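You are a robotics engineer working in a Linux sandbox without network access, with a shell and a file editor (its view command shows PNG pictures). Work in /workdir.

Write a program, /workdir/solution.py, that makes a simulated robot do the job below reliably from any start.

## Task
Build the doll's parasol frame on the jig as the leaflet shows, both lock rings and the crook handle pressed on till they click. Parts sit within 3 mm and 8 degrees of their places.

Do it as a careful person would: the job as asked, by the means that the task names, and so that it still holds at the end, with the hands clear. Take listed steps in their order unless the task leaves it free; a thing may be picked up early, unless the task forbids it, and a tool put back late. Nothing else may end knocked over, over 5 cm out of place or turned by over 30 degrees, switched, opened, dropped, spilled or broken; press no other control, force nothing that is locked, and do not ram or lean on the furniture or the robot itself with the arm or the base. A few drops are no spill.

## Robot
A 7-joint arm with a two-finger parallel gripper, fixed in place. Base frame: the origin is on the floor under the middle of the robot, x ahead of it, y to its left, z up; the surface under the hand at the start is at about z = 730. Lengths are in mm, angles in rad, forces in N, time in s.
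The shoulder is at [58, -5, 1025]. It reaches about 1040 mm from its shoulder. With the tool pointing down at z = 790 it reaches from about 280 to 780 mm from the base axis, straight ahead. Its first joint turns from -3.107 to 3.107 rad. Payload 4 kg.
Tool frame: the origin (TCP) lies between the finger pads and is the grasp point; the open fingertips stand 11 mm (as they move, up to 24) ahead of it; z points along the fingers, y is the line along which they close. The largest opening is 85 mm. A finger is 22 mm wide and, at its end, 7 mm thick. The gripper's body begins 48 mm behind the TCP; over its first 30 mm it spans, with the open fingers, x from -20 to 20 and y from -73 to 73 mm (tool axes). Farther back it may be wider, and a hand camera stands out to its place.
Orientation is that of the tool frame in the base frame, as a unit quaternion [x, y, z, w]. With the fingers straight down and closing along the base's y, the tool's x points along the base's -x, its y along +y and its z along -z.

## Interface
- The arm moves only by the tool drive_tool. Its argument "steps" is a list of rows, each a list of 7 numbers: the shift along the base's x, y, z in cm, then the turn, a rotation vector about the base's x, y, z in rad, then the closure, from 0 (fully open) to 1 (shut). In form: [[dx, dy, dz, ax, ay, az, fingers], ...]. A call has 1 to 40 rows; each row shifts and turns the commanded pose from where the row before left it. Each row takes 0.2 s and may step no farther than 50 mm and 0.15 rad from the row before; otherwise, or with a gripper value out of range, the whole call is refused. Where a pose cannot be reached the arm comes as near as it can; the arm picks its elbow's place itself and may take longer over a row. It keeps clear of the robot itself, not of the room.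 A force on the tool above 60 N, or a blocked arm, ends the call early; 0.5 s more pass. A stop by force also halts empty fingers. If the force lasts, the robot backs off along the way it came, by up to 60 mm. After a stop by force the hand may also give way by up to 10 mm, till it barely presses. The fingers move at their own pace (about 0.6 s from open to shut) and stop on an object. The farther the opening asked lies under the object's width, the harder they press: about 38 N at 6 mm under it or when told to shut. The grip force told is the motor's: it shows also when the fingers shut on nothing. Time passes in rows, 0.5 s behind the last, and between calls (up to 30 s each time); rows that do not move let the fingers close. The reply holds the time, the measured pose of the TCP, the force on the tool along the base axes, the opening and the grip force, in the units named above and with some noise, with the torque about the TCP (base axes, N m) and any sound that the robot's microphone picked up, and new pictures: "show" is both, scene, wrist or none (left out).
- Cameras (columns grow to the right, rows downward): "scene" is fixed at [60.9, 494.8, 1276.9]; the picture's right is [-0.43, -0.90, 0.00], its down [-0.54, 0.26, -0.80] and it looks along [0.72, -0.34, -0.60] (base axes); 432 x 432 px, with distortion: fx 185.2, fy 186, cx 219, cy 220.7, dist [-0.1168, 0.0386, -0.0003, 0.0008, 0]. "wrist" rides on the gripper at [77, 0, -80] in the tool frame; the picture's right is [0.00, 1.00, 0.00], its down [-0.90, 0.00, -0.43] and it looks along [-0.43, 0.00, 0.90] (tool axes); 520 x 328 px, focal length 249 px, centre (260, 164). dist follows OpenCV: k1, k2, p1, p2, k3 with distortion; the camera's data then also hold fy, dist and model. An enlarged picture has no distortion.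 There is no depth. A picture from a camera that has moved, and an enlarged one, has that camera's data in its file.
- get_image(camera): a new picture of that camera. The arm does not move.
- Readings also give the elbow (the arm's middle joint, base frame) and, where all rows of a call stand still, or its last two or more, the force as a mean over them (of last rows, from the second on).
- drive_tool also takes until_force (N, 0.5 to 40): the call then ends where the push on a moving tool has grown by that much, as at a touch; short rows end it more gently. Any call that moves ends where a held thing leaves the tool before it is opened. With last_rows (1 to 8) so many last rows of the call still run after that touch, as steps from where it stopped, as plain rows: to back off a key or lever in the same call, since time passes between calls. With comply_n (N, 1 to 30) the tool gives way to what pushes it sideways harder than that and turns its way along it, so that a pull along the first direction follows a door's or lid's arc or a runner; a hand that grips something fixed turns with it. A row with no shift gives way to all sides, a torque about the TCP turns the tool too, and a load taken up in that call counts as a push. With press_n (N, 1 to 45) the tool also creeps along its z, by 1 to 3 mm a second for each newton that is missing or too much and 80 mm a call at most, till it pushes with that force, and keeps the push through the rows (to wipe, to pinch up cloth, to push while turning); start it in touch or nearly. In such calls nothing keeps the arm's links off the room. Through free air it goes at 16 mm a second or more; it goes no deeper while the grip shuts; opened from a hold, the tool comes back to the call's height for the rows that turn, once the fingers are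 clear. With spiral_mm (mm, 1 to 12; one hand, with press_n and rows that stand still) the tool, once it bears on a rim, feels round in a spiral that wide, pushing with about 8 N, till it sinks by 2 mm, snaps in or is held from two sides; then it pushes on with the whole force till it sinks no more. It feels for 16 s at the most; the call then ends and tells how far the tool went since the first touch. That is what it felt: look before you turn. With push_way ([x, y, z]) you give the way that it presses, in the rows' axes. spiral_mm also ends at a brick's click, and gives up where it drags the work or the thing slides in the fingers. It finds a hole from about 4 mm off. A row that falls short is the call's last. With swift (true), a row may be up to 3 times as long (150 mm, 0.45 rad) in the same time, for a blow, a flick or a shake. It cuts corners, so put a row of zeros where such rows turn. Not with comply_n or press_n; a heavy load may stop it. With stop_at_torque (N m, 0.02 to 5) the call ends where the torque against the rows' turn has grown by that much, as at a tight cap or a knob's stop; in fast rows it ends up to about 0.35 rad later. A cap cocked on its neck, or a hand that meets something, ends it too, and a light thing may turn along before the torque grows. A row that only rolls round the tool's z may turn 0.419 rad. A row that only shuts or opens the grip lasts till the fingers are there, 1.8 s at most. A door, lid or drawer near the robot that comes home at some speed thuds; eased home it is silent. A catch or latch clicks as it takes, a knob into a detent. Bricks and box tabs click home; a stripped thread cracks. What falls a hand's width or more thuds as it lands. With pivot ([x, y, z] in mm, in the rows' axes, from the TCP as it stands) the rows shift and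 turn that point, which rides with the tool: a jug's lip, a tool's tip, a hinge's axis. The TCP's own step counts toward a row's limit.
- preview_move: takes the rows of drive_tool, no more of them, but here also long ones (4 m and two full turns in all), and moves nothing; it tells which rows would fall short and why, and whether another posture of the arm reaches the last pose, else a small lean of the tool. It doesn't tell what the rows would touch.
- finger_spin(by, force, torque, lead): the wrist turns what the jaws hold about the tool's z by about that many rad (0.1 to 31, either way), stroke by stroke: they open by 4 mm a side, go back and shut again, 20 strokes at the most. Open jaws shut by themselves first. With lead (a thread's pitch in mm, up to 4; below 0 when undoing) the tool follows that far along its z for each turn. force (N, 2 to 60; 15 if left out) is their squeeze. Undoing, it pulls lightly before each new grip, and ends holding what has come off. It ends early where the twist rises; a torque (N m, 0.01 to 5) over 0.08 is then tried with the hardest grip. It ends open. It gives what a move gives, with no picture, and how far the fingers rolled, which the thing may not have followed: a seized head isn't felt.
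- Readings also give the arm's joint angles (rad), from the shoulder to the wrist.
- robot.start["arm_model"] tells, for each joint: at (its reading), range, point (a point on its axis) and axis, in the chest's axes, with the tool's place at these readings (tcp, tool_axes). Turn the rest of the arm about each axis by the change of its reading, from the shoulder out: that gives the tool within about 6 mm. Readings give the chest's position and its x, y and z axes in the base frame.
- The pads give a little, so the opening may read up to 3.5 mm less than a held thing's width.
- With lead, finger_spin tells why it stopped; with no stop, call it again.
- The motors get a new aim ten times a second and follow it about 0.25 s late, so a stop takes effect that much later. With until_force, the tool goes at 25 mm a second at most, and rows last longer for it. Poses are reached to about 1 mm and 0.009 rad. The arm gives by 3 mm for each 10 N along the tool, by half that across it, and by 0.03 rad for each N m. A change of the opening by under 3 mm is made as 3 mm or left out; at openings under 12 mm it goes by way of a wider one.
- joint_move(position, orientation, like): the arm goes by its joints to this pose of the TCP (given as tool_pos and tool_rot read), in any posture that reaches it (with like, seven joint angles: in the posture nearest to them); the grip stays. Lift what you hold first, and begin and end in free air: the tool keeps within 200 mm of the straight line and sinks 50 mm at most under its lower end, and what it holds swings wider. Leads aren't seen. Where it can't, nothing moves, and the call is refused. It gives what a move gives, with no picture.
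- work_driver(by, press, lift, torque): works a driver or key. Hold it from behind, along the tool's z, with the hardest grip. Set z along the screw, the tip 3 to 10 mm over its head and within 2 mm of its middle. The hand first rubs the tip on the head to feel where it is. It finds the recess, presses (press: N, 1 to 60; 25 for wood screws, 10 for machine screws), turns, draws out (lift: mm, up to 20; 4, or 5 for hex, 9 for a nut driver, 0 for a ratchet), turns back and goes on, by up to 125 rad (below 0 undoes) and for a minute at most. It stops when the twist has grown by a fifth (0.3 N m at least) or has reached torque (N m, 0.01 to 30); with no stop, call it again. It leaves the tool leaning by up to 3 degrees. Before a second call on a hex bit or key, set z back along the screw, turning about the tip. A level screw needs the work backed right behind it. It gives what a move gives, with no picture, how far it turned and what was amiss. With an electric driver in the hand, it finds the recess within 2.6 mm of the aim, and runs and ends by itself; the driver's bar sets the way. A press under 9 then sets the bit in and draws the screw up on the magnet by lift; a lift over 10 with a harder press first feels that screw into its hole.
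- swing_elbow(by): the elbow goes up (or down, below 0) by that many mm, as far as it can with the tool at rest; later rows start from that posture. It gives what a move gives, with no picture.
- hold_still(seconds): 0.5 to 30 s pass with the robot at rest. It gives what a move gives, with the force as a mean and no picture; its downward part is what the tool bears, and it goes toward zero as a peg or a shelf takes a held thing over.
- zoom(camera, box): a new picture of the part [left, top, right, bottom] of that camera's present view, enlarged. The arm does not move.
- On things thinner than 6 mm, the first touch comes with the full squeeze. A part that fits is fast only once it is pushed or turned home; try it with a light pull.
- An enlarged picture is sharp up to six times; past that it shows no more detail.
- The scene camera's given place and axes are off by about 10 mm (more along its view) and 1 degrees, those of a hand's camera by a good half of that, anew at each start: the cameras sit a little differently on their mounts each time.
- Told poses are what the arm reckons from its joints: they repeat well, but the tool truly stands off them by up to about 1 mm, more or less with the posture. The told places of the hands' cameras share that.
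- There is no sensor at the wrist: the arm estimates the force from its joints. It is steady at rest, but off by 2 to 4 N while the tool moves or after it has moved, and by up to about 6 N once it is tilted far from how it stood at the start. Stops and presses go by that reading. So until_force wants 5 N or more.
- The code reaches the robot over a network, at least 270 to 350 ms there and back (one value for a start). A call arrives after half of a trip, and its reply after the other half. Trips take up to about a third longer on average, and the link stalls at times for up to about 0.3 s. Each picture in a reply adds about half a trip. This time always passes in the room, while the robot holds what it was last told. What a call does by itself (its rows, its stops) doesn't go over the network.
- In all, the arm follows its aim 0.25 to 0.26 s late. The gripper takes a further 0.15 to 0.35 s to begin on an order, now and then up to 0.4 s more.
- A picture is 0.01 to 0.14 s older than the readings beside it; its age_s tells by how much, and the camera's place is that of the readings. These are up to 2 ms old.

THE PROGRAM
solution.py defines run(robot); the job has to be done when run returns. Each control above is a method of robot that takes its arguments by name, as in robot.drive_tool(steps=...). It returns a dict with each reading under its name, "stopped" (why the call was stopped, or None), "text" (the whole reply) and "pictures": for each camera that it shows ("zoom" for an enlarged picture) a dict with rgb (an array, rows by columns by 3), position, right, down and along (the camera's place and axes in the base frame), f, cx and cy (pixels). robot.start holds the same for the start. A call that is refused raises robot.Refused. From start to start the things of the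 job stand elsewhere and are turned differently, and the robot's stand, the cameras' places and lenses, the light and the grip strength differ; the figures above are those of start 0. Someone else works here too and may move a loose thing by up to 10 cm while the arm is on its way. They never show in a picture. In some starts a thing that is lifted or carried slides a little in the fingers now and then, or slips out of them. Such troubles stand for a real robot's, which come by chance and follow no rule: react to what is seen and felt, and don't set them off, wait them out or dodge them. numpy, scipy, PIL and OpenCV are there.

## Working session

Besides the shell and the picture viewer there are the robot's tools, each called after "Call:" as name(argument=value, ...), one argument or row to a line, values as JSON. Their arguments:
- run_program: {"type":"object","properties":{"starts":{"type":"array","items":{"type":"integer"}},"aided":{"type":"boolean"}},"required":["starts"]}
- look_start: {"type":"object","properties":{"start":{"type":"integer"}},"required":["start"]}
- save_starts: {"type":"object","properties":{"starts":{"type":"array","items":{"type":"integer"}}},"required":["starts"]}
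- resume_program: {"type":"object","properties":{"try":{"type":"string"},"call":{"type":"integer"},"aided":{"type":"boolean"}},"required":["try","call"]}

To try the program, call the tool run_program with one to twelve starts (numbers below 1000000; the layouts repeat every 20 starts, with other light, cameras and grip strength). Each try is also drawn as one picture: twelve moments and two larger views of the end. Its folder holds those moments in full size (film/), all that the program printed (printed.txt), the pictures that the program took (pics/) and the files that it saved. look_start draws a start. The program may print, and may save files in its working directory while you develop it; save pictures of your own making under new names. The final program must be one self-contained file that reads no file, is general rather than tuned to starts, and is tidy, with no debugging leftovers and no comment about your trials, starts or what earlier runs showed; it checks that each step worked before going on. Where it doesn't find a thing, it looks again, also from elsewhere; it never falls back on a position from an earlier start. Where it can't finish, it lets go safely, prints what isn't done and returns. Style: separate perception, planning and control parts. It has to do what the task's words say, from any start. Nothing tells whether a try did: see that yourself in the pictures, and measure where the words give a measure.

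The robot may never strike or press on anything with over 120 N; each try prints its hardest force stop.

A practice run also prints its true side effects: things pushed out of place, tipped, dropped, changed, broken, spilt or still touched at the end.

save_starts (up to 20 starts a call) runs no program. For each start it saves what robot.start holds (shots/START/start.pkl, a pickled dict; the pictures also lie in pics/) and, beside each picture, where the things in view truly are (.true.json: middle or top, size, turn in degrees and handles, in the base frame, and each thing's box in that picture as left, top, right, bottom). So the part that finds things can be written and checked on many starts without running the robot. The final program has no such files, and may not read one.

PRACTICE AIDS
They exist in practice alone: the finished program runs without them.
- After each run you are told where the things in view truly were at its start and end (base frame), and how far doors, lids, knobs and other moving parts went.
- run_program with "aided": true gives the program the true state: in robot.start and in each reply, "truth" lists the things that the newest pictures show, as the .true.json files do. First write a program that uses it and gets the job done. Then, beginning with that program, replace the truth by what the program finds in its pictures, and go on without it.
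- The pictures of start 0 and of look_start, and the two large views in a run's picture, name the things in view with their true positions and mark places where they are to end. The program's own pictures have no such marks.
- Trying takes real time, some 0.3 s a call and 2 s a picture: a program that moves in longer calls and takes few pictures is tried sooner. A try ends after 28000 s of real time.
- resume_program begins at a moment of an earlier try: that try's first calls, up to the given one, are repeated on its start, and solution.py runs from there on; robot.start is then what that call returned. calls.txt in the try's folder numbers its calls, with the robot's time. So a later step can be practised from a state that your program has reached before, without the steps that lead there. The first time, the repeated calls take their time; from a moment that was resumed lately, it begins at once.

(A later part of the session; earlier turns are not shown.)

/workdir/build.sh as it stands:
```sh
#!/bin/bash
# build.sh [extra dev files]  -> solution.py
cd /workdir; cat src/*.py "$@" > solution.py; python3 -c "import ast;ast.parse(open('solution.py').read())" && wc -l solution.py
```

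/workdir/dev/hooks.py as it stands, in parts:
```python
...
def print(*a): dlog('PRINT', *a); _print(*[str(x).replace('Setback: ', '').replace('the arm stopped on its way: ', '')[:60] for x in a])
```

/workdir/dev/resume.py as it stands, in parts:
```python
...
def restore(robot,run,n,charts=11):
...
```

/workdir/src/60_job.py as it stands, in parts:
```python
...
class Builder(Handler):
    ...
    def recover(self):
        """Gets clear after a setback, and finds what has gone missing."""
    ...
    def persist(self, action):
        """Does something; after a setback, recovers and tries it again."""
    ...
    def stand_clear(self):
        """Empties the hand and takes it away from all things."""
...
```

```bash
cd /workdir && cat > dev/r1.py <<'E'


def run(robot):
    t=robot.start.get('time',0)
    try:
        if t>1000:
            B=restore(robot,'032_start114',116)
            for _ in range(3): B.persist(B.advance)
        else:
            B=restore(robot,'032_start108',24)
            B.arm.gripping=True; B.arm.asked_opening=0
            B.recover(); B.persist(B.advance)
    except Impasse as e: print(e)
    B.stand_clear(); print([s.kind.name for s in B.left][:3])
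E
./build.sh dev/hooks.py dev/resume.py dev/r1.py; sed -n 715,730p runs/032_start114/log.txt | cut -c1-200
```

```text
2817 solution.py
>> identify crook handle [[410.0, -365.0, 736.0]]
  #418 1019.2s drive_tool6 up66  pos [ 397.2 -364.9  863.2] F [ 0.8 -0.4 -1.2] w 25.6  
  pic114 #419 zoom 2.1 view-aim [ 0.62  0.28 -0.12] q [-0.76  0.68  0.04  1.51  0.07  1.03  0.75]
  #420 1023.8s drive_tool14 up0  pos [ 409.3 -355.9  863.5] F [ 0.4  0.9 -0.6] w 25.6  
  pic115 #421 zoom 2.1 view-aim [ 0.5  -0.07 -0.26] q [-0.83  0.57 -0.25  1.8   0.57  0.7   1.78]
fit112 locate crook handle FOUND mid [ 407.93 -364.05  737.1 ] up [-0.02  1.   -0.03] cpu 8.8 | 0.96/0.72/1 0.96/0.72/0 0.96/0.72/1 0.96/0.71/0 0.96/0.71/1 0.96/0.72/0*
  #422 1041.3s drive_tool35 up1  pos [ 399.5 -366.1  862.8] F [-1.4 -0.4  0.2] w 25.6  
  pic116 #423 zoom 2.3 view-aim [ 1.3  1.2 -1.1] q [-0.61  0.64  0.59  1.74 -0.79  0.94 -1.28]
fit113 polish crook handle FOUND mid [ 407.92 -364.14  736.82] up [-0.    1.   -0.02] moved 1 cpu 1.4 | 0.93/0.70 rival 0.76/3 0.76/4
>> take crook handle at [ 408. -364.  737.] up [-0.    1.   -0.02] w 13.0 at [-0. 21. 26.] z [ 0.   -0.79 -0.62] cost 2.0 waycost 0.6
  #424 1049.1s drive_tool21 up-1  pos [ 423.3 -352.7  795.7] F [-1.   1.9  0.9] w 25.6  
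  pic117 #425 zoom 2.9 view-aim [ 1.51 -0.51 -0.65] q [-0.97  0.71 -0.04  2.28  0.5  -0.54 -0.08]
fit114 take crookhandle True d [ 0.48 -0.84  0.19  1.3  -0.06 -0.03] | 0.81
  #426 1050.9s drive_tool2 up-1  pos [ 421.  -352.4  793.5] F [-1.6  1.7  1.6] w 25.6  
  #427 1053.5s drive_tool9 up-5 {'until_force': 8.0} pos [ 421.2 -352.3  756.2] F [-0.3  1.6 -0.1] w 25.6  
  #428 1055.0s drive_tool1 up0  pos [ 421.2 -352.3  756.2] F [-0.3  1.6 -0.1] w 13.6  
```

Call:
resume_program(
  try="032_start114",
  call=423,
  aided=true,
)

```text
start 114: the program ran to its end; ended at 1287 s after 116 calls; force stops 0; side effects: none; picture: runs/033_start114/film.png
truly, at the start (base frame, mm): short black notch middle [461.0, -241.0, 742.0], turned 30.0 degrees; yellow stop sleeve middle [532.0, -73.0, 753.0], turned -90.0 degrees; tall green runner middle [596.0, -242.0, 752.0], turned 163.0 degrees; gold tip cup middle [367.0, -176.0, 748.0], turned -142.0 degrees; red collar middle [602.0, -73.0, 751.0], turned -90.0 degrees; long bamboo rib middle [559.0, 596.0, 760.0], turned 9.0 degrees; red stretcher middle [422.0, 573.0, 755.0], turned 9.0 degrees; long bamboo rib middle [565.0, 563.0, 760.0], turned 9.0 degrees; red stretcher middle [428.0, 540.0, 755.0], turned 9.0 degrees; long bamboo rib middle [570.0, 529.0, 760.0], turned 9.0 degrees; red stretcher middle [433.0, 506.0, 755.0], turned 9.0 degrees; long bamboo rib middle [576.0, 495.0, 760.0], turned 9.0 degrees; red stretcher middle [439.0, 473.0, 755.0], turned 9.0 degrees; long bamboo rib middle [581.0, 462.0, 760.0], turned 9.0 degrees; red stretcher middle [445.0, 439.0, 755.0], turned 9.0 degrees; long bamboo rib middle [587.0, 428.0, 760.0], turned 9.0 degrees
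truly, at the end (base frame, mm): short black notch middle [502.0, 170.0, 776.0], turned 90.0 degrees; tall green runner middle [502.0, 170.0, 832.0], turned -150.0 degrees; gold tip cup middle [502.0, 170.0, 896.0], turned -57.0 degrees; red collar middle [501.0, 170.0, 908.0], turned -46.0 degrees; long bamboo rib middle [425.0, 126.0, 778.0], turned -150.0 degrees; red stretcher middle [458.0, 145.0, 801.0], turned -150.0 degrees; long bamboo rib middle [426.0, 213.0, 778.0], turned 150.0 degrees; red stretcher middle [458.0, 194.0, 801.0], turned 150.0 degrees; long bamboo rib middle [502.0, 259.0, 778.0], turned 90.0 degrees; red stretcher middle [502.0, 220.0, 801.0], turned 90.0 degrees; long bamboo rib middle [579.0, 214.0, 778.0], turned 30.0 degrees; red stretcher middle [545.0, 194.0, 801.0], turned 30.0 degrees; long bamboo rib middle [579.0, 125.0, 778.0], turned -30.0 degrees; red stretcher middle [545.0, 145.0, 801.0], turned -30.0 degrees; long bamboo rib middle [502.0, 81.0, 778.0], turned -90.0 degrees; red stretcher middle [501.0, 119.0, 801.0], turned -90.0 degrees
no crook handle is to be seen
the crook handle wouldn't go into its place
[]
```

Call:
resume_program(
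  try="032_start108",
  call=55,
  aided=true,
)

```text
start 108: the program crashed; ended at 169 s after 4 calls; force stops 0; side effects: frame runner on the floor; frame jig was pushed out of place; picture: runs/034_start108/film.png
truly, at the start (base frame, mm): short black notch middle [391.0, -94.0, 749.0], turned 14.0 degrees; yellow stop sleeve middle [589.0, -75.0, 753.0], turned -89.0 degrees; tall green runner middle [395.0, -172.0, 759.0], turned -174.0 degrees; gold tip cup middle [467.0, -249.0, 736.0], turned -139.0 degrees; red collar middle [659.0, -74.0, 751.0], turned -89.0 degrees; long bamboo rib middle [585.0, 566.0, 760.0], turned 4.0 degrees; red stretcher middle [447.0, 558.0, 755.0], turned 4.0 degrees; long bamboo rib middle [587.0, 533.0, 760.0], turned 4.0 degrees; red stretcher middle [449.0, 524.0, 755.0], turned 4.0 degrees; long bamboo rib middle [589.0, 499.0, 760.0], turned 4.0 degrees; red stretcher middle [451.0, 490.0, 755.0], turned 4.0 degrees; long bamboo rib middle [592.0, 465.0, 760.0], turned 4.0 degrees; red stretcher middle [453.0, 456.0, 755.0], turned 4.0 degrees; long bamboo rib middle [594.0, 431.0, 760.0], turned 4.0 degrees; red stretcher middle [455.0, 422.0, 755.0], turned 4.0 degrees; long bamboo rib middle [596.0, 397.0, 760.0], turned 4.0 degrees
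truly, at the end (base frame, mm): short black notch middle [428.0, -216.0, 792.0], turned -51.0 degrees; yellow stop sleeve middle [589.0, -75.0, 753.0], turned -89.0 degrees; long bamboo rib middle [585.0, 566.0, 760.0], turned 4.0 degrees; red stretcher middle [447.0, 558.0, 755.0], turned 4.0 degrees; long bamboo rib middle [587.0, 533.0, 760.0], turned 4.0 degrees; red stretcher middle [449.0, 524.0, 755.0], turned 4.0 degrees; long bamboo rib middle [589.0, 499.0, 760.0], turned 4.0 degrees; red stretcher middle [451.0, 490.0, 755.0], turned 4.0 degrees; long bamboo rib middle [592.0, 465.0, 760.0], turned 4.0 degrees; red stretcher middle [453.0, 456.0, 755.0], turned 4.0 degrees; long bamboo rib middle [594.0, 431.0, 760.0], turned 4.0 degrees; red stretcher middle [455.0, 422.0, 755.0], turned 4.0 degrees; long bamboo rib middle [596.0, 397.0, 760.0], turned 4.0 degrees; red stretcher middle [457.0, 388.0, 755.0], turned 4.0 degrees; white lock ring middle [519.0, -76.0, 752.0], turned -89.0 degrees; crook handle middle [661.0, -166.0, 774.0], turned -89.0 degrees
Traceback (most recent call last):
  File "solution.py", line 2815, in run
    B.recover(); B.persist(B.advance)
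    ~~~~~~~~~^^
  File "solution.py", line 2761, in g
    try: r = f(self, *a, **kw)
             ~^^^^^^^^^^^^^^^^
  File "solution.py", line 2614, in recover
    self.let_go()
    ~~~~~~~~~~~^^
  File "solution.py", line 2761, in g
    try: r = f(self, *a, **kw)
             ~^^^^^^^^^^^^^^^^
  File "solution.py", line 2391, in let_go
    self.travel([raised(tool, 90), tool])
    ~~~~~~~~~~~^^^^^^^^^^^^^^^^^^^^^^^^^^
  File "solution.py", line 2014, in travel
    if not self.reach(work):
           ~~~~~~~~~~^^^^^^
  File "solution.py", line 2008, in reach
    if route and arm.follow(route):
                 ~~~~~~~~~~^^^^^^^
  File "solution.py", line 1918, in follow
    raise Setback(f"the arm stopped on its way: {stopped}")
<run_path>.Setback: the arm stopped on its way: stopped in row 19: the held thing left the tool; the commanded pose is now the measured one
```

```bash
cd /workdir && cut -c1-200 runs/034_start108/log.txt | head -20; echo; cut -c1-190 runs/033_start114/log.txt | grep -v "^  pic\|^  best" | head -120
```

```text
>> recover 
>> forget notch [ 3.  0. 14.]
  #1 159.8s drive_tool5 up30  pos [552.5 177.3 852.9] F [ -0.1  -0.7 -18.1] w 10.4  
>> let_go 
  #2 163.6s drive_tool13 up110  pos [552.4 177.9 962.7] F [  0.7  -1.  -17.9] w 10.4  
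  #3 168.5s drive_tool22 up-2  pos [ 468.8 -284.8  867.4] F [1.  0.7 0.2] w 0.0 stopped in row 19: the held thing left the tool 
!! let_go: the arm stopped on its way: stopped in row 19: the held thing left the tool; the commanded pose is now the measured one

>> advance ========== 19 crook handle
!! advance: no crook handle is to be seen
PRINT Setback: no crook handle is to be seen
>> recover 
  #1 1044.3s drive_tool5 up30  pos [ 398.9 -365.8  892.9] F [-1.1  1.  -0.3] w 25.6  
>> overview 
  #2 1051.7s drive_tool30 up257  pos [ 402.5 -360.3 1148.4] F [-0.6  0.4  0.8] w 85.3  
  #4 1054.4s drive_tool7 up1  pos [ 516.8 -157.3 1149.7] F [-0.9  1.2  0.3] w 85.3  
  #6 1057.2s drive_tool7 up0  pos [ 534.1   75.8 1149.1] F [0.8 0.2 0. ] w 85.3  
  #8 1060.0s drive_tool7 up0  pos [ 451.   294.3 1149.5] F [ 0.   0.2 -0.1] w 85.3  
  #10 1062.8s drive_tool7 up0  pos [ 285.1  457.9 1149.6] F [ 0.1 -0.9 -0.4] w 85.3  
>> identify crook handle [[430.0, -355.0, 734.0]]
  #12 1069.7s drive_tool22 up-6  pos [ 425.6 -369.1  860. ] F [ 0.3 -0.1 -0.1] w 85.3  
  #14 1074.1s drive_tool14 up0  pos [ 438.9 -358.7  860.4] F [ 1.7 -0.6  0.9] w 85.3  
fit1 locate crook handle FOUND mid [ 407.58 -363.83  737.22] up [ 0.    1.   -0.04] cpu 5.7 | 1.00/0.74/0* 1.00/0.74/0 1.00/0.74/0 0.99/0.73/0 0.81/0.56/7 0.81/0.57/3
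  #16 1084.3s drive_tool14 up4  pos [ 404.8 -374.2  863.9] F [ 0.1  2.1 -0.6] w 85.3  
fit2 polish crook handle FOUND mid [ 407.77 -363.96  737.03] up [ 0.01  1.   -0.03] moved 1 cpu 1.0 | 0.98/0.71 rival 0.82/5 0.81/8
>> advance ========== 19 crook handle
>> take crook handle at [ 408. -364.  737.] up [ 0.01  1.   -0.03] w 13.0 at [-0. 21. 26.] z [ 0.   -0.79 -0.62] cost 2.0 waycost 0.8
  #18 1090.4s drive_tool14 up-2  pos [ 421.5 -351.4  796.2] F [-1.5  1.5  1.2] w 25.2  
fit3 take crookhandle True d [ 0.72 -0.97 -0.1   1.43 -0.21 -0.07] | 0.93
  #20 1092.3s drive_tool2 up-1  pos [ 420.6 -351.8  793.5] F [-0.8  1.6 -1.6] w 25.2  
  #21 1094.9s drive_tool9 up-5 {'until_force': 8.0} pos [ 420.3 -351.3  756.3] F [0.  1.4 0. ] w 25.2  
  #22 1096.4s drive_tool1 up0  pos [ 420.3 -351.4  756.5] F [-1.   0.6 -0.1] w 13.6  
  #23 1098.5s drive_tool6 up38  pos [ 420.1 -351.3  794.2] F [-2.   1.9  0.7] w 13.6  
  #24 1100.8s swing_elbow {'by': 300} pos [ 420.2 -351.2  794.4] F [-0.4  2.1 -0.3] w 13.6  out of reach, approached as far as the arm can: row 1
  #25 1107.1s drive_tool25 up182  pos [490.3 188.7 976.5] F [-0.7  1.  -1.4] w 13.6  
fit4 sight crookhandle 0.73 d [-0.18 -0.9  -0.36  0.38  0.15 -0.88] jig 0.70 d [0.29 0.09 0.27 0.   0.   0.  ]
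    in hand off grip [-0.18 -0.9  -0.36  0.38  0.15 -0.88]
  #27 1109.1s drive_tool2 up0  pos [490.2 188.9 976.2] F [-1.6  1.9 -1.5] w 13.6  
  #28 1112.5s drive_tool15 up-5 {'until_force': 8.0} pos [491.  188.3 948.2] F [ 1.1 -1.3  1.3] w 13.6 stopped in row 12: the force on the tool changed by as much as was asked 
<< lower ended 7.9 False
  #29 1113.8s drive_tool2 up0  pos [491.1 188.1 948.4] F [ 0.6 -1.2  0.7] w 13.6  
  #30 1115.2s drive_tool5 up-5 {'until_force': 8.0} pos [491.1 188.1 948.2] F [ 0.2 -1.6  0.4] w 13.6 stopped in row 3: the force on the tool changed by as much as was asked 
<< lower ended 7.9 False
  #31 1117.0s drive_tool5 up28  pos [490.  189.  976.1] F [-0.7  0.5 -1.1] w 13.6  
>> track_jig 
  #32 1119.1s swing_elbow {'by': 300} pos [489.9 189.2 976.3] F [-1.6  0.7 -1.3] w 13.6  out of reach, approached as far as the arm can: row 1
  #33 1121.4s drive_tool6 up10  pos [479.3 255.  986.5] F [-0.3  0.8 -1.1] w 13.6  
  #35 1128.2s drive_tool25 up-0  pos [523.4  88.2 985.8] F [-0.9  0.9 -0.2] w 13.6  
fit5 track_jig jig 0.80 d [ 0.72  0.38  0.    0.    0.   -0.12]
fit6 track_jig jig 0.79 d [0. 0. 0. 0. 0. 0.]
  #37 1131.7s drive_tool6 up-1  pos [512.9 151.8 975.7] F [ 0.9 -0.1 -0.7] w 13.6  
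fit7 sight crookhandle 0.63 d [-0.08 -0.57 -1.42 -0.74 -0.2  11.58] jig 0.57 d [-0.3   0.13  0.12  0.    0.    0.  ]
    in hand off grip [-0.08 -0.57 -1.42 -0.74 -0.2  11.58]
  #39 1134.2s drive_tool4 up1  pos [508.4 150.1 976.8] F [0.6 0.8 1. ] w 13.6  
fit8 sight crookhandle 0.69 d [-0.15 -0.67 -1.53 -0.35 -0.26  8.45] jig 0.68 d [-0.2   0.35  0.16  0.    0.    0.  ]
    in hand off grip [-0.15 -0.67 -1.53 -0.35 -0.26  8.45]
  #41 1136.5s drive_tool2 up0  pos [509.7 151.2 977.2] F [ 0.6  0.2 -0.6] w 13.6  
fit9 sight crookhandle 0.66 d [-0.11 -0.03 -1.48 -0.31 -0.22  3.43] jig 0.65 d [-0.19  0.46 -0.04  0.    0.    0.  ]
    in hand off grip [-0.11 -0.03 -1.48 -0.31 -0.22  3.43]
  #43 1139.0s drive_tool3 up0  pos [510.3 151.9 977.6] F [ 0.6  0.6 -0.2] w 13.6  
fit10 sight crookhandle 0.63 d [-0.05 -0.77 -1.46 -0.49 -0.37  3.  ] jig 0.66 d [-0.14  0.36 -0.09  0.    0.    0.  ]
    in hand off grip [-0.05 -0.77 -1.46 -0.49 -0.37  3.  ]
  #45 1141.1s drive_tool2 up0  pos [512.2 150.4 977.5] F [0.6 0.6 0.3] w 13.6  
  #46 1144.5s drive_tool16 up-5 {'until_force': 8.0} pos [511.7 151.3 949.1] F [-0.7  2.   0.2] w 13.6 stopped in row 13: the force on the tool changed by as much as was asked 
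<< lower ended 7.7 False
  #47 1145.7s drive_tool2 up0  pos [511.8 151.3 949.1] F [-2.2  3.2 -0.2] w 13.6  
  #48 1147.1s drive_tool5 up-5 {'until_force': 8.0} pos [511.7 151.3 949. ] F [-0.6  2.2 -0.3] w 13.6 stopped in row 3: the force on the tool changed by as much as was asked 
<< lower ended 7.6 False
  #49 1149.0s drive_tool5 up28  pos [512.  150.5 977.7] F [ 0.7  0.4 -1.7] w 13.6  
  #50 1150.4s drive_tool2 up0  pos [512.1 150.5 977.1] F [ 0.8  0.5 -1.7] w 13.6  
fit11 sight crookhandle 0.68 d [ 0.03  0.03  0.04 -0.17  0.1  -0.81] jig 0.63 d [-0.28  0.31  0.01  0.    0.    0.  ]
    in hand off grip [ 0.03  0.03  0.04 -0.17  0.1  -0.81]
>> set_down 
  #52 1157.1s drive_tool24 up-3  pos [ 424.5 -359.5  782.1] F [-1.9  1.6 -0.2] w 13.6  
fit12 sight crookhandle 0.69 d [0.05 0.66 0.12 0.35 0.14 6.09] jig 0.00 d [0. 0. 0. 0. 0. 0.]
    in hand off grip [0.05 0.66 0.12 0.35 0.14 6.09]
  #54 1159.4s drive_tool3 up0  pos [ 423.2 -360.2  782.3] F [-1.   1.2  0.1] w 13.6  
  #55 1162.2s drive_tool10 up-5 {'until_force': 8.0} pos [ 423.9 -360.7  757.6] F [-1.1  2.3  2.2] w 13.6  
<< lower ended -0.4 False
>> release at [ 442. -384.  736.] up [0. 1. 0.] tool z [ 0.45 -0.56 -0.7 ]
  #56 1163.4s drive_tool2 up2  pos [ 423.3 -359.9  757.7] F [-1.4  2.4  0.2] w 13.6  
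  #57 1164.8s drive_tool1 up0  pos [ 423.2 -359.9  757.7] F [-1.8  2.7 -0.4] w 24.4  
  #58 1166.7s drive_tool5 up38  pos [ 418.2 -363.8  795.3] F [-1.2 -0.2 -2.1] w 24.4  
>> forget crook handle [ 410. -365.  736.]
>> identify crook handle [[410.0, -365.0, 736.0]]
  #59 1171.9s drive_tool19 up68  pos [ 421.9 -365.9  863.3] F [ 0.1  0.6 -1. ] w 24.4  
  #61 1174.5s swing_elbow {'by': 300} pos [ 421.4 -365.6  863.4] F [-0.1  0.4  0.4] w 24.4  out of reach, approached as far as the arm can: row 1
  #62 1178.4s drive_tool14 up0  pos [ 409.1 -374.7  862.9] F [-0.6  0.7  0.6] w 24.4  
fit13 locate crook handle FOUND mid [ 410.1  -363.82  738.62] up [ 0.04  1.   -0.09] cpu 7.8 | 0.89/0.68/0* 0.88/0.69/4 0.88/0.68/0 0.88/0.68/0 0.87/0.69/2 0.78/0.59/5
  #64 1190.8s drive_tool14 up2  pos [ 419.2 -363.5  866. ] F [-0.2 -0.1 -1.2] w 24.4  
fit14 polish crook handle FOUND mid [ 410.37 -364.03  737.18] up [ 0.01  1.   -0.03] moved 3 cpu 1.1 | 0.92/0.69 rival 0.79/4 0.78/6
!! put: the crook handle wouldn't go into its place
PRINT Setback: the crook handle wouldn't go into its place
>> recover 
  #66 1194.2s drive_tool5 up30  pos [ 419.5 -363.5  895.8] F [-0.6  0.4 -1. ] w 24.4  
>> advance ========== 19 crook handle
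>> take crook handle at [ 410. -364.  737.] up [ 0.01  1.   -0.03] w 13.0 at [-0. 21. 26.] z [ 0.   -0.79 -0.62] cost 2.0 waycost 0.6
  #67 1198.1s drive_tool13 up-4  pos [ 428.1 -360.5  795.7] F [-0.9  0.9 -0.3] w 24.4  
fit15 take crookhandle True d [ 0.3  -0.49  0.22  1.25  0.6  -0.29] | 0.97
  #69 1200.0s drive_tool2 up-0  pos [ 427.5 -360.2  793.9] F [-1.3  0.3 -0.8] w 24.4  
  #70 1202.6s drive_tool9 up-5 {'until_force': 8.0} pos [ 428.  -360.7  756.8] F [-1.3  2.2  0.5] w 24.4  
  #71 1204.0s drive_tool1 up0  pos [ 427.8 -360.7  756.8] F [-1.2  2.2  0.6] w 13.6  
  #72 1206.1s drive_tool6 up38  pos [ 427.3 -360.3  795. ] F [-0.7 -0.8 -2. ] w 13.6  
  #73 1213.0s drive_tool28 up181  pos [490.6 189.  977. ] F [-0.1  0.4 -1. ] w 13.6  
fit16 sight crookhandle 0.76 d [-0.23 -1.15  0.08  0.31 -0.24  6.76] jig 0.72 d [0.23 0.14 0.24 0.   0.   0.  ]
    in hand off grip [-0.23 -1.15  0.08  0.31 -0.24  6.76]
  #75 1216.2s swing_elbow {'by': 300} pos [491.2 188.2 976.7] F [-0.8 -0.6  0.3] w 13.6  out of reach, approached as far as the arm can: row 1
  #76 1218.0s drive_tool3 up-0  pos [493.2 190.2 976. ] F [-1.5  0.4 -1.2] w 13.6  
fit17 sight crookhandle 0.74 d [-0.06 -0.93  0.14  0.23 -0.39  2.72] jig 0.57 d [0.31 0.16 0.16 0.   0.   0.  ]
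    in hand off grip [-0.06 -0.93  0.14  0.23 -0.39  2.72]
  #78 1220.5s drive_tool3 up-0  pos [491.5 189.3 975.9] F [-0.5  1.3 -1. ] w 13.6  
fit18 sight crookhandle 0.74 d [-0.02 -0.91  0.14  0.22 -0.46  2.61] jig 0.69 d [0.1  0.08 0.06 0.   0.   0.  ]
    in hand off grip [-0.02 -0.91  0.14  0.22 -0.46  2.61]
  #80 1222.6s drive_tool2 up0  pos [490.7 189.6 975.8] F [-0.4 -0.3 -0.4] w 13.6  
  #81 1225.9s drive_tool16 up-5 {'until_force': 8.0} pos [492.  188.8 946.9] F [1.1 0.5 0.8] w 13.6 stopped in row 13: the force on the tool changed by as much as was asked 
<< lower ended 7.2 False
  #82 1227.2s drive_tool2 up0  pos [492.4 188.7 947.2] F [ 2.9  0.1 -0.1] w 13.6  
  #83 1228.6s drive_tool5 up-5 {'until_force': 8.0} pos [492.3 188.6 946.8] F [ 1.8 -0.3  0.7] w 13.6 stopped in row 3: the force on the tool changed by as much as was asked 
<< lower ended 7.1 False
  #84 1230.5s drive_tool5 up29  pos [490.3 189.2 975.8] F [-0.9 -0.6  0.2] w 13.6  
>> track_jig 
  #85 1233.0s drive_tool6 up10  pos [479.  254.6 986.3] F [ 0.5  0.2 -0.4] w 13.6  
  #87 1240.0s drive_tool25 up-0  pos [523.2  87.7 986.1] F [ 0.7  1.5 -0.3] w 13.6  
fit19 track_jig jig 0.79 d [ 0.71 -0.27  0.    0.    0.   -0.14]
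fit20 track_jig jig 0.79 d [0. 0. 0. 0. 0. 0.]
  #89 1243.4s drive_tool6 up-1  pos [510.8 151.3 975.7] F [ 1.4 -0.2  0.1] w 13.6  
fit21 sight crookhandle 0.64 d [-0.01 -0.59 -0.27 -0.23 -0.87 10.26] jig 0.66 d [ 0.05 -0.24  0.02  0.    0.    0.  ]
    in hand off grip [-0.01 -0.59 -0.27 -0.23 -0.87 10.26]
```

```bash
cd /workdir && cut -c1-190 runs/033_start114/log.txt | grep -v "^  pic\|^  best\|in hand off" | sed -n '108,150p'; for r in runs/032_*; do echo -n "$r: "; awk '/19 crook/{f=1} f' $r/log.txt | grep -a "lower ended\|>> take" | sed 's/.*w \([0-9.]*\) at \(\[[^]]*\]\) z \(\[[^]]*\]\).*/TAKE \2\3/; s/<< lower ended//; s/False//; s/  */ /g' | tr '\n' ' '; echo; done | cut -c1-400
```

```text
  #89 1243.4s drive_tool6 up-1  pos [510.8 151.3 975.7] F [ 1.4 -0.2  0.1] w 13.6  
fit21 sight crookhandle 0.64 d [-0.01 -0.59 -0.27 -0.23 -0.87 10.26] jig 0.66 d [ 0.05 -0.24  0.02  0.    0.    0.  ]
  #91 1245.9s drive_tool3 up0  pos [508.2 150.5 975.8] F [ 0.4  1.1 -0.4] w 13.6  
fit22 sight crookhandle 0.70 d [-0.19 -0.52 -0.12 -0.6  -0.48  5.07] jig 0.61 d [ 0.02 -0.01 -0.08  0.    0.    0.  ]
  #93 1248.5s drive_tool3 up0  pos [510.2 152.3 975.1] F [ 1.7 -0.4 -0.6] w 13.6  
fit23 sight crookhandle 0.66 d [-0.18  0.6  -0.38 -0.48 -0.52  4.33] jig 0.67 d [ 0.07 -0.16 -0.01  0.    0.    0.  ]
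  #95 1250.5s drive_tool2 up0  pos [509.7 152.6 975.5] F [ 0.6 -0.5 -0.5] w 13.6  
  #96 1253.5s drive_tool15 up-5 {'until_force': 8.0} pos [509.2 153.8 955.9] F [ 1.  -0.2 -0.5] w 13.6 stopped in row 10: the force on the tool changed by as much as was asked 
<< lower ended 15.5 False
  #97 1254.8s drive_tool2 up0  pos [509.5 153.6 956. ] F [ 1.2  0.2 -0.8] w 13.6  
  #98 1257.3s drive_tool8 up-1 {'until_force': 8.0} pos [510.  152.6 944.1] F [ 1.3  0.9 -0.4] w 13.6 stopped in row 8: the force on the tool changed by as much as was asked 
<< lower ended 3.7 False
>> release at [502. 171. 914.] up [0. 0. 1.] tool z [-0.33  0.71 -0.62]
  #99 1258.5s drive_tool2 up-0  pos [509.8 152.8 944.5] F [ 3.8 -1.5  1.6] w 13.6  
  #100 1260.3s drive_tool1 up0  pos [509.8 152.8 944.5] F [ 0.7  0.3 -0.2] w 24.4  
  #101 1262.3s drive_tool5 up24  pos [521.2 127.3 968. ] F [ 2.5  0.7 -0.1] w 24.4  
fit24 check_place crookhandle worth 0.90 edge 0.64 d [-0.6  -0.62  0.79  0.48 -0.17 -2.24]
<< advance cpu 6.6
>> advance ========== 19 crook handle
>> take crook handle at [487. 162. 946.] up [0. 0. 1.] w 13.0 at [ 4.  0. 58.] z [ 0. -0. -1.] cost -0.3 waycost 0.3
  #103 1267.7s drive_tool19 up42  pos [ 498.   168.8 1009.4] F [ 0.1  0.9 -1.6] w 24.4  
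fit25 take crookhandle True d [-0.13  0.37  0.46 -0.17 -0.01 -4.51] | 0.96
  #105 1269.8s drive_tool3 up1  pos [ 499.2  169.2 1010.5] F [-0.6  0.3 -0.4] w 24.4  
  #106 1272.4s drive_tool9 up-5 {'until_force': 8.0} pos [498.4 168.3 972.5] F [-1.8  0.  -0.6] w 24.4  
  #107 1273.8s drive_tool1 up0  pos [498.4 168.4 972.8] F [-1.8  0.  -0.6] w 13.2  
  #108 1275.3s drive_tool3 up0  pos [498.4 168.1 972.9] F [-0.7 -0.4  0.5] w 13.2  
  #109 1276.5s drive_tool2 up-1 {'until_force': 8.0} pos [498.4 168.2 972.7] F [-1.8 -0.8  5.8] w 13.2  
<< lower ended 1.0 False
  #110 1279.4s drive_tool10 up-1 {'until_force': 27} pos [498.9 168.1 969.5] F [-5.2 -3.1 23.4] w 13.2  heard: snap
  #111 1281.2s drive_tool5 up17  pos [498.9 168.1 969.3] F [1.5 1.3 0.2] w 13.2  
<< press ended 1.0 True
>> release at [502. 171. 914.] up [0. 0. 1.] tool z [ 0.02  0.01 -1.  ]
  #112 1282.2s drive_tool1 up0  pos [498.9 168.1 969.3] F [ 0.1  0.7 -1.8] w 13.2  
  #113 1283.7s drive_tool1 up0  pos [498.1 168.1 972.5] F [0.3 0.5 0.5] w 24.8  
  #114 1285.6s drive_tool5 up38  pos [ 497.9  168.  1010.8] F [0.4 2.1 1.1] w 24.8  
<< advance cpu 0.5
  #115 1287.2s drive_tool3 up60  pos [ 498.   167.8 1070.7] F [0.6 1.1 0.2] w 24.8  
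PRINT []
runs/032_start101: TAKE [-3. 0. 60.][ 0.26 -0. -0.97]  5.9   2.8  
runs/032_start102: TAKE [ 4. 0. 58.][ 0. -0. -1.]  0.0  
runs/032_start104: TAKE [ 4. 0. 58.][ 0. -0. -1.]  -0.1  
runs/032_start105: TAKE [ 4. 0. 58.][ 0. -0. -1.]  -0.2  
runs/032_start106: TAKE [ 4. 0. 58.][ 0. -0. -1.]  12.6   4.5   12.2   -0.8   -1.4  TAKE [ 4. 0. 58.][ 0. -0. -1.]  0.5  
runs/032_start108: 
runs/032_start109: TAKE [ 4. 0. 58.][ 0. -0. -1.]  -0.0  
runs/032_start111: TAKE [ 4. 0. 58.][ 0. -0. -1.]  11.5   11.1   11.8   -0.0  
runs/032_start113: TAKE [ 4. 0. 58.][ 0. -0. -1.] TAKE [-5. 20. 26.][ 0.2 -0.76 -0.62]  0.5  
runs/032_start114: TAKE [ 4. 0. 58.][ 0. -0. -1.] TAKE [ 15. -15. 5.][-0.66 0.66 0.34]  -0.5  TAKE [ -0. -21. 26.][ 0. 0.79 -0.62] TAKE [ 0. 21. 5.][-0. -0.94 0.34]  3.5  TAKE [-0. 21. 26.][ 0. -0.79 -0.62]  15.1   1.4  
runs/032_start115: TAKE [ 4. 0. 58.][ 0. -0. -1.]  0.1  
runs/032_start117: TAKE [ 4. 0. 58.][ 0. -0. -1.]  0.3  
```

```bash
cd /workdir && cat src/10_models.py
```

```text
# ======================================================================================
# Models of the things and of the hand
# ======================================================================================

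TABLE_Z = 730.0
SLAB_TOP = 12.0
LANES = (-85, -51, -17, 17, 51, 85)
STICK_TOP = 200.0
PIN_RADIUS = 16.1
MAX_OPENING = 85.0


def jig_shape():
    """Origin under the stick on the table, x towards a fork."""
    jig = Shape().prism(rounded(circle(165, 0, 6)[:, :2], 20), 0, 16)
    jig.turned([(49.9, 16), (49.9, 26), (47.9, 28)]).turned([(9.5, 28), (9.5, 34)])
    jig.solid(np.vstack([circle(r, z, 6, SIXTH / 2) for r, z in ((5.2, 34), (5.2, 168), (4.2, 170))]))
    jig.turned([(3.03, 170), (3.03, 198.85), (1.9, STICK_TOP)])
    fork = Shape().box((128, 140), (-11, 11), (16, 40))
    for side in (1, -1):
        fork.solid([(x, side * y, z) for x in (128, 140) for y, z in ((3.1, 40), (11, 40), (11, 49), (5.7, 49))])
    for k in range(6):
        jig.add(fork, turn_z(k * SIXTH))
    return jig


def hub_shape(top):
    """The notch or the runner: origin in the middle of the underside, x along a slot."""
    mirror = turn_z(SIXTH) @ np.diag([1, -1, 1, 1.0])
    ridge = heading(SIXTH / 2)

    def both_sides(points):
        return np.vstack([points, apply(mirror, points)])

    def at(radius, z):
        return radius * ridge + [0, 0, z]

    sector = Shape().solid(both_sides([(x, 3.17, z) for x in (9.2, 25.03) for z in (0, 9)]
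                                      + [at(25.45, 0), at(25.45, 9)]), False)
    lip = Shape().solid([(x, 3.17, z) for x in (19.2, 25.03) for z in (9, 12)] + [(20.15, 4.36, 14.5), (24.7, 4.36, 14.5)]
                        + [at(22.17, 9), at(22.17, 12), at(23.27, 14.5), at(25.45, 9), at(25.45, 14.5)], False)
    lines = [[(10, 3.17, 0), (25.03, 3.17, 0), at(25.45, 0), at(25.45, 14.5), (24.7, 4.36, 14.5), (20.15, 4.36, 14.5),
              at(23.27, 14.5)],
             [(25.03, 3.17, 0), (25.03, 3.17, 12), (24.7, 4.36, 14.5)],
             [(10, 3.17, 9), (19.2, 3.17, 9), at(22.17, 9)],
             [(19.2, 3.17, 9), (19.2, 3.17, 12), (25.03, 3.17, 12)],
             [(19.2, 3.17, 12), (20.15, 4.36, 14.5)]]
    lip.edges = np.array([pair for line in lines for pair in zip(line, line[1:])], float)
    sector.add(lip, np.eye(4)).add(lip, mirror)
    hub = Shape().turned([(10.5, 0), (10.5, top - 1), (9.5, top)])
    hub.loop(circle(5.48, top, 6, SIXTH / 2)).loop(circle(5.48, 0, 6, SIXTH / 2))
    for k in range(6):
        hub.add(sector, turn_z(k * SIXTH))
    return hub


def tube_shape(radius, height, bevel, bore, lead_in):
    """A ring that is the same either way up: origin in the middle of the underside."""
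    return Shape().turned([(radius - bevel, 0), (radius, bevel), (radius, height - bevel), (radius - bevel, height)],
                          [(bore + lead_in, 0), (bore, lead_in), (bore, height - lead_in), (bore + lead_in, height)])


def cup_shape():
    """Origin in the middle of the open underside."""
    cup = Shape().turned([(14.6, 0), (15, 0.4), (15, 9.3), (15, 11.75), (14.05, 13)], [(12.45, 0), (12.45, 10)])
    return cup.loop(circle(3.35, 13)).loop(circle(3.85, 10)).solid(np.vstack([circle(13.9, z, 12) for z in (10, 13)]), False)


def crook_shape():
    """Origin in the middle of the socket's mouth, the hook towards x."""
    sections = [shift(18, 0, 41) @ turn_y(angle) @ shift(-18) for angle in np.linspace(0, 3.45, 25)]
    crook = Shape().turned([(6.5, 0), (6.5, 16.6), (6.5, 41.1)]).bend(sections, 6.4)
    return crook.loop(apply(sections[-1], circle(6.4)))


def rod_shape(near, far, half_width, half_height, bevel):
    """A rib's or stretcher's bar and cross pin: origin in the pin, x along the bar."""
    profile = [(x, side * z) for side in (1, -1) for x, z in (
        (near, half_height - bevel), (near + bevel, half_height), (far - bevel, half_height), (far, half_height - bevel))]
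    rod = Shape().solid([(x, y, z) for x, z in profile for y in (-half_width, half_width)])
    return rod.add(Shape().turned([(1.5, -6.2), (1.5, 6.2)]), turn_x(np.pi / 2))


def rib_shape():
    rib = rod_shape(-4, 148.7, 2.5, 3.85, 2.4)
    for side in (1, -1):
        section = ((2.5, -3), (3.85, -3), (5.87, 12.1), (4.55, 12.1), (2.5, 3.85))
        rib.solid([(x, side * y, z) for x in (63.85, 80) for y, z in section])
    return rib


def slab_shape(half_x, half_y):
    return Shape().prism(rounded(rectangle(half_x, half_y), 8, 3), 0, SLAB_TOP)


def board_shape():
    """Origin under the middle, y from the hubs' pegs to the crook's socket."""
    board = slab_shape(85, 145)
    board.add(Shape().turned([(13.2, 12), (13.2, 26)], [(7.1, 12), (7.1, 26)]), shift(30, 105))
    board.add(Shape().turned([(21, 12), (21, 15)], [(15.8, 12), (15.8, 15)]), shift(42, 35))
    for x in (-42, 42):
        board.add(Shape().turned([(4, 12), (4, 21), (3, 22)]), shift(x, -105))
        board.add(Shape().turned([(14, 12), (14, 18)]).turned([(9.5, 18), (9.5, 23)]), shift(x, -35))
    board.add(Shape().turned([(4.5, 12), (4.5, 22)]), shift(-42, 35))
    return board.add(Shape().turned([(7, 12), (7, 16)]).turned([(2.5, 16), (2.5, 22)]), shift(-42, 105))


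def rack_shape():
    """Origin under the middle, x along the rods from pin to tip."""
    rack = slab_shape(150, 107.5)
    for x in (-112, -68, -10, 105.3):
        rack.box((x - 4, x + 4), (-100, 100), (12, 22))
        for lane, side in itertools.product(LANES, (1, -1)):
            rack.box((x - 4, x + 4), (lane + side * 3.6, lane + side * 7.4), (22, 26))
    return rack


def leaflet_shape():
    """Origin in the middle of the sheet's lower edge, x towards its back."""
    sheet = np.array([[0, -210, 0], [145, -210, 265], [145, 210, 265], [0, 210, 0]], float)
    return Shape().loop(sheet).solid(np.vstack([sheet, [[193, -210, 0], [193, 210, 0]]]), False)


def fingertip(opening):
    """How far the fingertips stand ahead of the TCP."""
    return np.sqrt(57.15 ** 2 - (opening / 2 - 5.3) ** 2) - 32.45


@functools.cache
def pads_shape(opening):
    pads, tip, half = Shape(), fingertip(opening), opening / 2
    for side in (1, -1):
        pads.box((-11, 11), (side * half, side * (half + 6.6)), (tip - 37.5, tip))
        pads.box((-8, 8), (side * (half + 6), side * (half + 13.5)), (tip - 40, tip - 6), False)
    return pads


@functools.cache
def links_shape(opening):
    """The fingers behind their pads, the gripper's body and the wrist, in the tool frame."""
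    hand, tip, half = Shape(), fingertip(opening), opening / 2
    for side in (1, -1):
        links = ((half, tip - 36), (half + 17, tip - 36), (half + 31, tip - 50), (62 + 0.13 * opening, -62 - 0.33 * opening),
                 (30, -100), (5, -80))
        hand.solid([(x, side * y, z) for x in (-19.5, 19.5) for y, z in links], False)
    hand.box((-20, 20), (-25, 25), (-100, -48), False).box((-55, -30), (-18, 18), (-119, -81), False)
    return hand.solid(np.vstack([circle(r, z, 10) for r, z in ((39, -99), (39, -230), (50, -280), (50, -350))]), False)


@functools.cache
def bulk_shape(opening):
    """All of the hand but the pads, with its cameras."""
    hand = Shape().add(links_shape(opening), np.eye(4)).box((35, 82), (-46, 46), (-165, -130), False)
    bracket = ((84, -80), (99, -99), (80, -113), (60, -92), (37, -124), (37, -112))
    return hand.solid([(x, y, z) for y in (-16, 16) for x, z in bracket], False)


def tool_axes(side, lean=0.0):
    """The tool pointing down with its camera towards the bearing `side`, and leaning over to it."""
    return turn_z(side) @ turn_x(np.pi) @ turn_y(-lean)


@dataclass(eq=False)
class Body:
    """A shape at a pose. In a fit it may stray from that pose by `slack`, along and about its axes."""
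    shape: Shape
    pose: np.ndarray
    slack: tuple = (0,) * 6
    in_hand: bool = False
    score: float = 0.0
    evidence: float = 0.0


@dataclass(eq=False)
class Grip:
    """The tool's pose in a part's frame. A part that is gripped askew may settle into another grip.
    Within `sink` of this pose the fingertips may touch what the part lies on; they are sent so much deeper.
    A grip that isn't firm would slide if the part were pressed home with it."""
    pose: np.ndarray
    width: float
    cost: float
    play: float = 12.0
    settled: "Grip" = None
    sink: float = 0.0
    firm: bool = True

    @property
    def opening(self):
        return max(self.width + self.play, 12.5)

    def moved(self, before=np.eye(4), after=np.eye(4), cost=0.0):
        return replace(self, pose=before @ self.pose @ after, cost=self.cost + cost,
                       settled=self.settled and self.settled.moved(before, after))


def pinch(width, lean, x, z, cost, play=12.0):
    """The grip, closing along y, that has the pads' lowest corners at x and z."""
    pose = shift(x, 0, z) @ tool_axes(0, lean) @ shift(-11 if lean >= 0 else 11, 0, -fingertip(width))
    return Grip(pose, width, cost, play)


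def round_grips(width, floor, top, cost=0.0):
    """Grips across a round side that reaches from floor to top; leaning ones let the stick pass the hand."""
    grips = []
    central = ((0, 11), (15, 6), (25, 2), (32, 1), (38, 1), (44, 1), (45, 3), (45, 8))
    for lean, x in (*central, (0, 18), (0, 4), (10, 15), (22, 14)):
        covered = top - floor - x * np.tan(lean * DEG)
        if covered > 3:
            grips.append(pinch(width, lean * DEG, x, floor, cost + 6 / covered + (lean / 40) ** 2 + 3 * ((lean, x) not in central)))
    return grips


def side_grips(width, z, leans, cost):
    """Grips across a round side at z that keep the pads off a floor on which that side lies."""
    grips = []
    for lean in np.array(leans) * DEG:
        depth = min((width / 2 - 0.9 - 11 * abs(np.cos(lean))) / np.sin(lean), 6)
        grips.append(Grip(shift(z=z) @ tool_axes(0, lean) @ shift(z=depth - fingertip(width)), width, cost))
    return with_reversed(grips, 0.3)


def with_flipped(grips, height):
    """Adds the grips that take the part from its other end."""
    return grips + [grip.moved(shift(z=height) @ turn_x(np.pi), cost=1) for grip in grips]


def with_reversed(grips, cost):
    """Adds the same grips with the camera on the other side."""
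    return grips + [grip.moved(after=turn_z(np.pi), cost=cost) for grip in grips]


def crook_grips():
    """Grips over the hook, best with the camera on the side where it sees the socket, and across the shaft from any side."""
    over = [pinch(13, lean * DEG, x, 33, 2 + abs(lean) / 30) for lean, x in ((0, 15), (15, 9), (-15, -7), (30, 3), (-30, -3))]
    over += [over[0].moved(shift(18, 0, 41) @ turn_y(angle * DEG) @ shift(-18, 0, -41), cost=4) for angle in (-90, -45, 45, 90)]
    slanting = [pinch(13, lean * DEG, 22 * np.cos(lean * DEG) - 5.6, 2, 2) for lean in (45, 52)]
    across = [replace(grip, firm=False) for grip in with_reversed(slanting, 0.3) + side_grips(13, 13, (70, 90, 110), 4)]
    return with_reversed(over, -2.3) + [grip.moved(turn_z(spin)) for grip in across for spin in np.arange(0, 360, 15) * DEG]


# Colours are ranges of brightness, hue (degrees, from yellow towards red) and chroma; see View.tint.
TABLE_TOP = ((-0.5, 0.25), (-53, -32), (0.12, 0.19))
WOOD = ((-1.0, 0.3), (28, 38), (0.33, 0.48))
BAMBOO = ((-0.9, 0.5), (15, 23), (0.32, 0.6))
BLUE = ((-0.8, 0.0), (-143, -127), (0.2, 0.35))
WHITE = ((0.2, 0.8), (-180, 180), (0, 0.07))
BLACK = ((-2.5, -0.7), (-180, 180), (0, 0.12))
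GREEN = ((-1.7, -0.4), (-64, -44), (0.35, 0.85))
GOLD = ((-1.2, 0.5), (5, 18), (0.7, 1.8))
RED = ((-1.3, 0.0), (68, 96), (0.6, 1.4))
BROWN = ((-1.4, -0.45), (39, 60), (0.3, 0.7))


@dataclass(eq=False)
class Kind:
    """A kind of part. It looks the same after each of so many turns (0: after any), and perhaps flipped over.
    A view of it agrees with its model by `agreement` at least; see judge."""
    name: str
    shape: Shape
    colour: tuple
    grips: list
    turns: int = 1
    flip_height: float = None
    agreement: float = 0.68

    def twins(self):
        """The poses in which the part looks the same."""
        count = self.turns or 24
        flips = [np.eye(4)] + ([] if self.flip_height is None else [shift(z=self.flip_height) @ turn_x(np.pi)])
        return [flip @ turn_z(2 * np.pi * k / count) for flip in flips for k in range(count)]

    def with_twins(self, poses):
        return [pose @ twin for pose in poses for twin in self.twins[::1 if self.turns else 2]]

    def middle(self):
        return (self.shape.corners.min(0) + self.shape.corners.max(0)) / 2

    def radius(self):
        return norm(self.shape.corners - self.middle).max()

    def paint(self):
        """The part's colours, each with points that show it and with its weight."""
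        return [(self.colour, np.array([corners.mean(0) for _, corners in self.shape.solids]), 1.0)]

    @property
    def marks(self):
        """The points to look at."""
        return self.middle[None]

    def grips_at(self, pose):
        return self.grips

    def resting(self, pose):
        """The part turned as in the pose, with its middle over the origin and its lowest point at z = 0."""
        pose = shift(*-apply(pose, self.middle)) @ pose
        return raised(pose, -apply(pose, self.shape.corners)[:, 2].min())

    def lies(self):
        """The distinct ways in which the part may lie or lean."""
        ups, symmetries = [], np.array(self.twins)[:, :3, :3]
        for tilt, spin in itertools.product(np.arange(0, 181, 15) * DEG, np.arange(0, 360, 15) * DEG):
            up = np.sin(tilt) * heading(spin) + np.cos(tilt) * UP
            if all((symmetries @ up @ other).max() < np.cos(9 * DEG) for other in ups):
                ups.append(up)
        return [pose for pose in (self.resting(swing(up, UP)) for up in ups) if apply(pose, self.middle)[2] < 35]


@dataclass(eq=False)
class Rod(Kind):
    """A rib or a stretcher: its bar's tip and section, where it is best gripped, at which leans, and its brass."""
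    tip: float = 0.0
    section: tuple = ()
    holds: tuple = ()
    leans: tuple = ()
    brass: tuple = ()

    def paint(self):
        return [(self.colour, np.linspace([2, 0, 0], [self.tip - 2, 0, 0], 24), 0.7), (GOLD, np.array(self.brass), 0.3)]

    @property
    def marks(self):
        return np.array([[0, 0, 0], [self.tip, 0, 0]])

    def grips_at(self, pose):
        """Grips across the faces that are nearest to upright, with the pads flat on them or nearer to upright."""
        roll, grips = np.arctan2(-pose[2, 1], pose[2, 2]), []
        for quarter in range(4):
            askew = wrap(roll - quarter * np.pi / 2)
            shares = (0,) if abs(askew) < 3 * DEG else (0, 1) if abs(askew) < 14 * DEG else (0, 0.5, 1)
            for share, x, lean, under in itertools.product(shares, self.holds, self.leans, (4, 0, -1)):
                if abs(askew) < 55 * DEG:
                    grips.append(self._grip(quarter, share * askew, x, lean * DEG, under))
        return with_reversed(grips, 1.5)

    def _grip(self, quarter, askew, x, lean, under):
        across, upright = self.section[::-1] if quarter % 2 else self.section
        cosine, sine = np.cos(askew), abs(np.sin(askew))
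        cost = min(abs(x - self.holds[0]) / 20, 1.2) + 1.5 * max(1 - under, 0) + 5 * sine + (quarter % 2) * abs(lean) / 0.3
        flat = pinch(across, lean, x + np.copysign(11, lean), -(upright * cosine + across * sine) / 2 - under, cost,
                     7.0 if quarter % 2 else 12.0).moved(turn_x(quarter * np.pi / 2))
        return Grip(turn_x(askew) @ flat.pose, across * cosine + upright * sine, cost, flat.play, flat if askew else None,
                    1.5 * (under <= 0))


PIN_ENDS = ((0, 4.6, 0), (0, -4.6, 0))
LYING = (60, 75, 90)
HUB_RIM_GRIPS = with_flipped(round_grips(50.1, 1.5, 12, 0.8) + side_grips(50.1, 7, LYING, 4), 14.5)
NOTCH = Kind("notch", hub_shape(24), BLACK, round_grips(21, 15.5, 23) + HUB_RIM_GRIPS, 6)
RUNNER = Kind("runner", hub_shape(44), GREEN, round_grips(21, 22, 43) + side_grips(21, 33, LYING, 4) + HUB_RIM_GRIPS, 6)
RING = Kind("lock ring", tube_shape(25, 8, 1, 10.75, 1.4), WHITE, round_grips(50, 1.2, 7) + side_grips(50, 4, LYING, 4), 0, 8)
SLEEVE = Kind("sleeve", tube_shape(8.8, 22, 0.5, 5.35, 1.15), GOLD, round_grips(17.6, 4, 21.5) + side_grips(17.6, 13, LYING, 4), 0, 22)
CUP = Kind("tip cup", cup_shape(), GOLD,
           with_flipped(round_grips(30, 1.5, 12.5) + side_grips(30, 6.5, LYING, 4), 13) + round_grips(30, 4, 12.5), 0)
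COLLAR = Kind("collar", tube_shape(8.95, 11, 2.2, 3.3, 1.05), RED, round_grips(17.8, 1.2, 8.8) + side_grips(17.8, 5.5, LYING, 4), 0, 11, 0.6)
CROOK = Kind("crook handle", crook_shape(), BROWN, crook_grips(), agreement=0.6)
RIB = Rod("rib", rib_shape(), BAMBOO, [], 1, None, 0.72, 148.7, (5, 7.7), (50, 44, 22, 100, 120, 141), (8, 4, 0, -12, -22, -32, -42),
          (*PIN_ENDS, *((x, y, 8.5) for x in (68, 76) for y in (-4.6, 4.6))))
STRETCHER = Rod("stretcher", rod_shape(-3, 86.2, 1.95, 2.9, 1.8), RED, [], 1, 0, 0.72, 86.2, (3.9, 5.8), (47, 43, 39, 20, 62, 79),
                (-20, -25, -15, -32, 0, 12), PIN_ENDS)


@dataclass(eq=False)
class Part(Body):
    kind: Kind = None
    stray: bool = False

    @property
    def middle(self):
        return apply(self.pose, self.kind.middle)


@dataclass(eq=False)
class Fixture:
    """A thing that stands on the table: the level and the outline of its coloured patch, how many times that
    outline repeats in a turn, and the parts that the fixture holds at first."""
    name: str
    shape: Shape
    colour: tuple
    level: float
    patch: np.ndarray
    turns: int
    holds: list = field(default_factory=list)


JIG = Fixture("jig", jig_shape(), BLUE, 16, circle(165, 0, 6), 6)
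LEAFLET = Fixture("leaflet", leaflet_shape(), WHITE, 0, np.c_[rectangle(15, 210) + [15, 0], np.zeros(4)], 1)
BOARD = Fixture("board", board_shape(), WOOD, SLAB_TOP, np.c_[rectangle(85, 145), np.zeros(4)], 2,
                [(RING, shift(-42, -35, 18)), (RING, shift(42, -35, 18)), (SLEEVE, shift(-42, 35, 12)),
                 (COLLAR, shift(-42, 105, 16)), (CROOK, shift(29.8, 105, 12.4) @ turn_y(3.7 * DEG))])
RACK = Fixture("rack", rack_shape(), WOOD, SLAB_TOP, np.c_[rectangle(150, 107.5), np.zeros(4)], 2,
               [(kind, shift(x, lane, z)) for kind, x, z in ((RIB, -25, 25.85), (STRETCHER, -132, 24.9)) for lane in LANES])
FIXTURES = (JIG, BOARD, RACK, LEAFLET)
```

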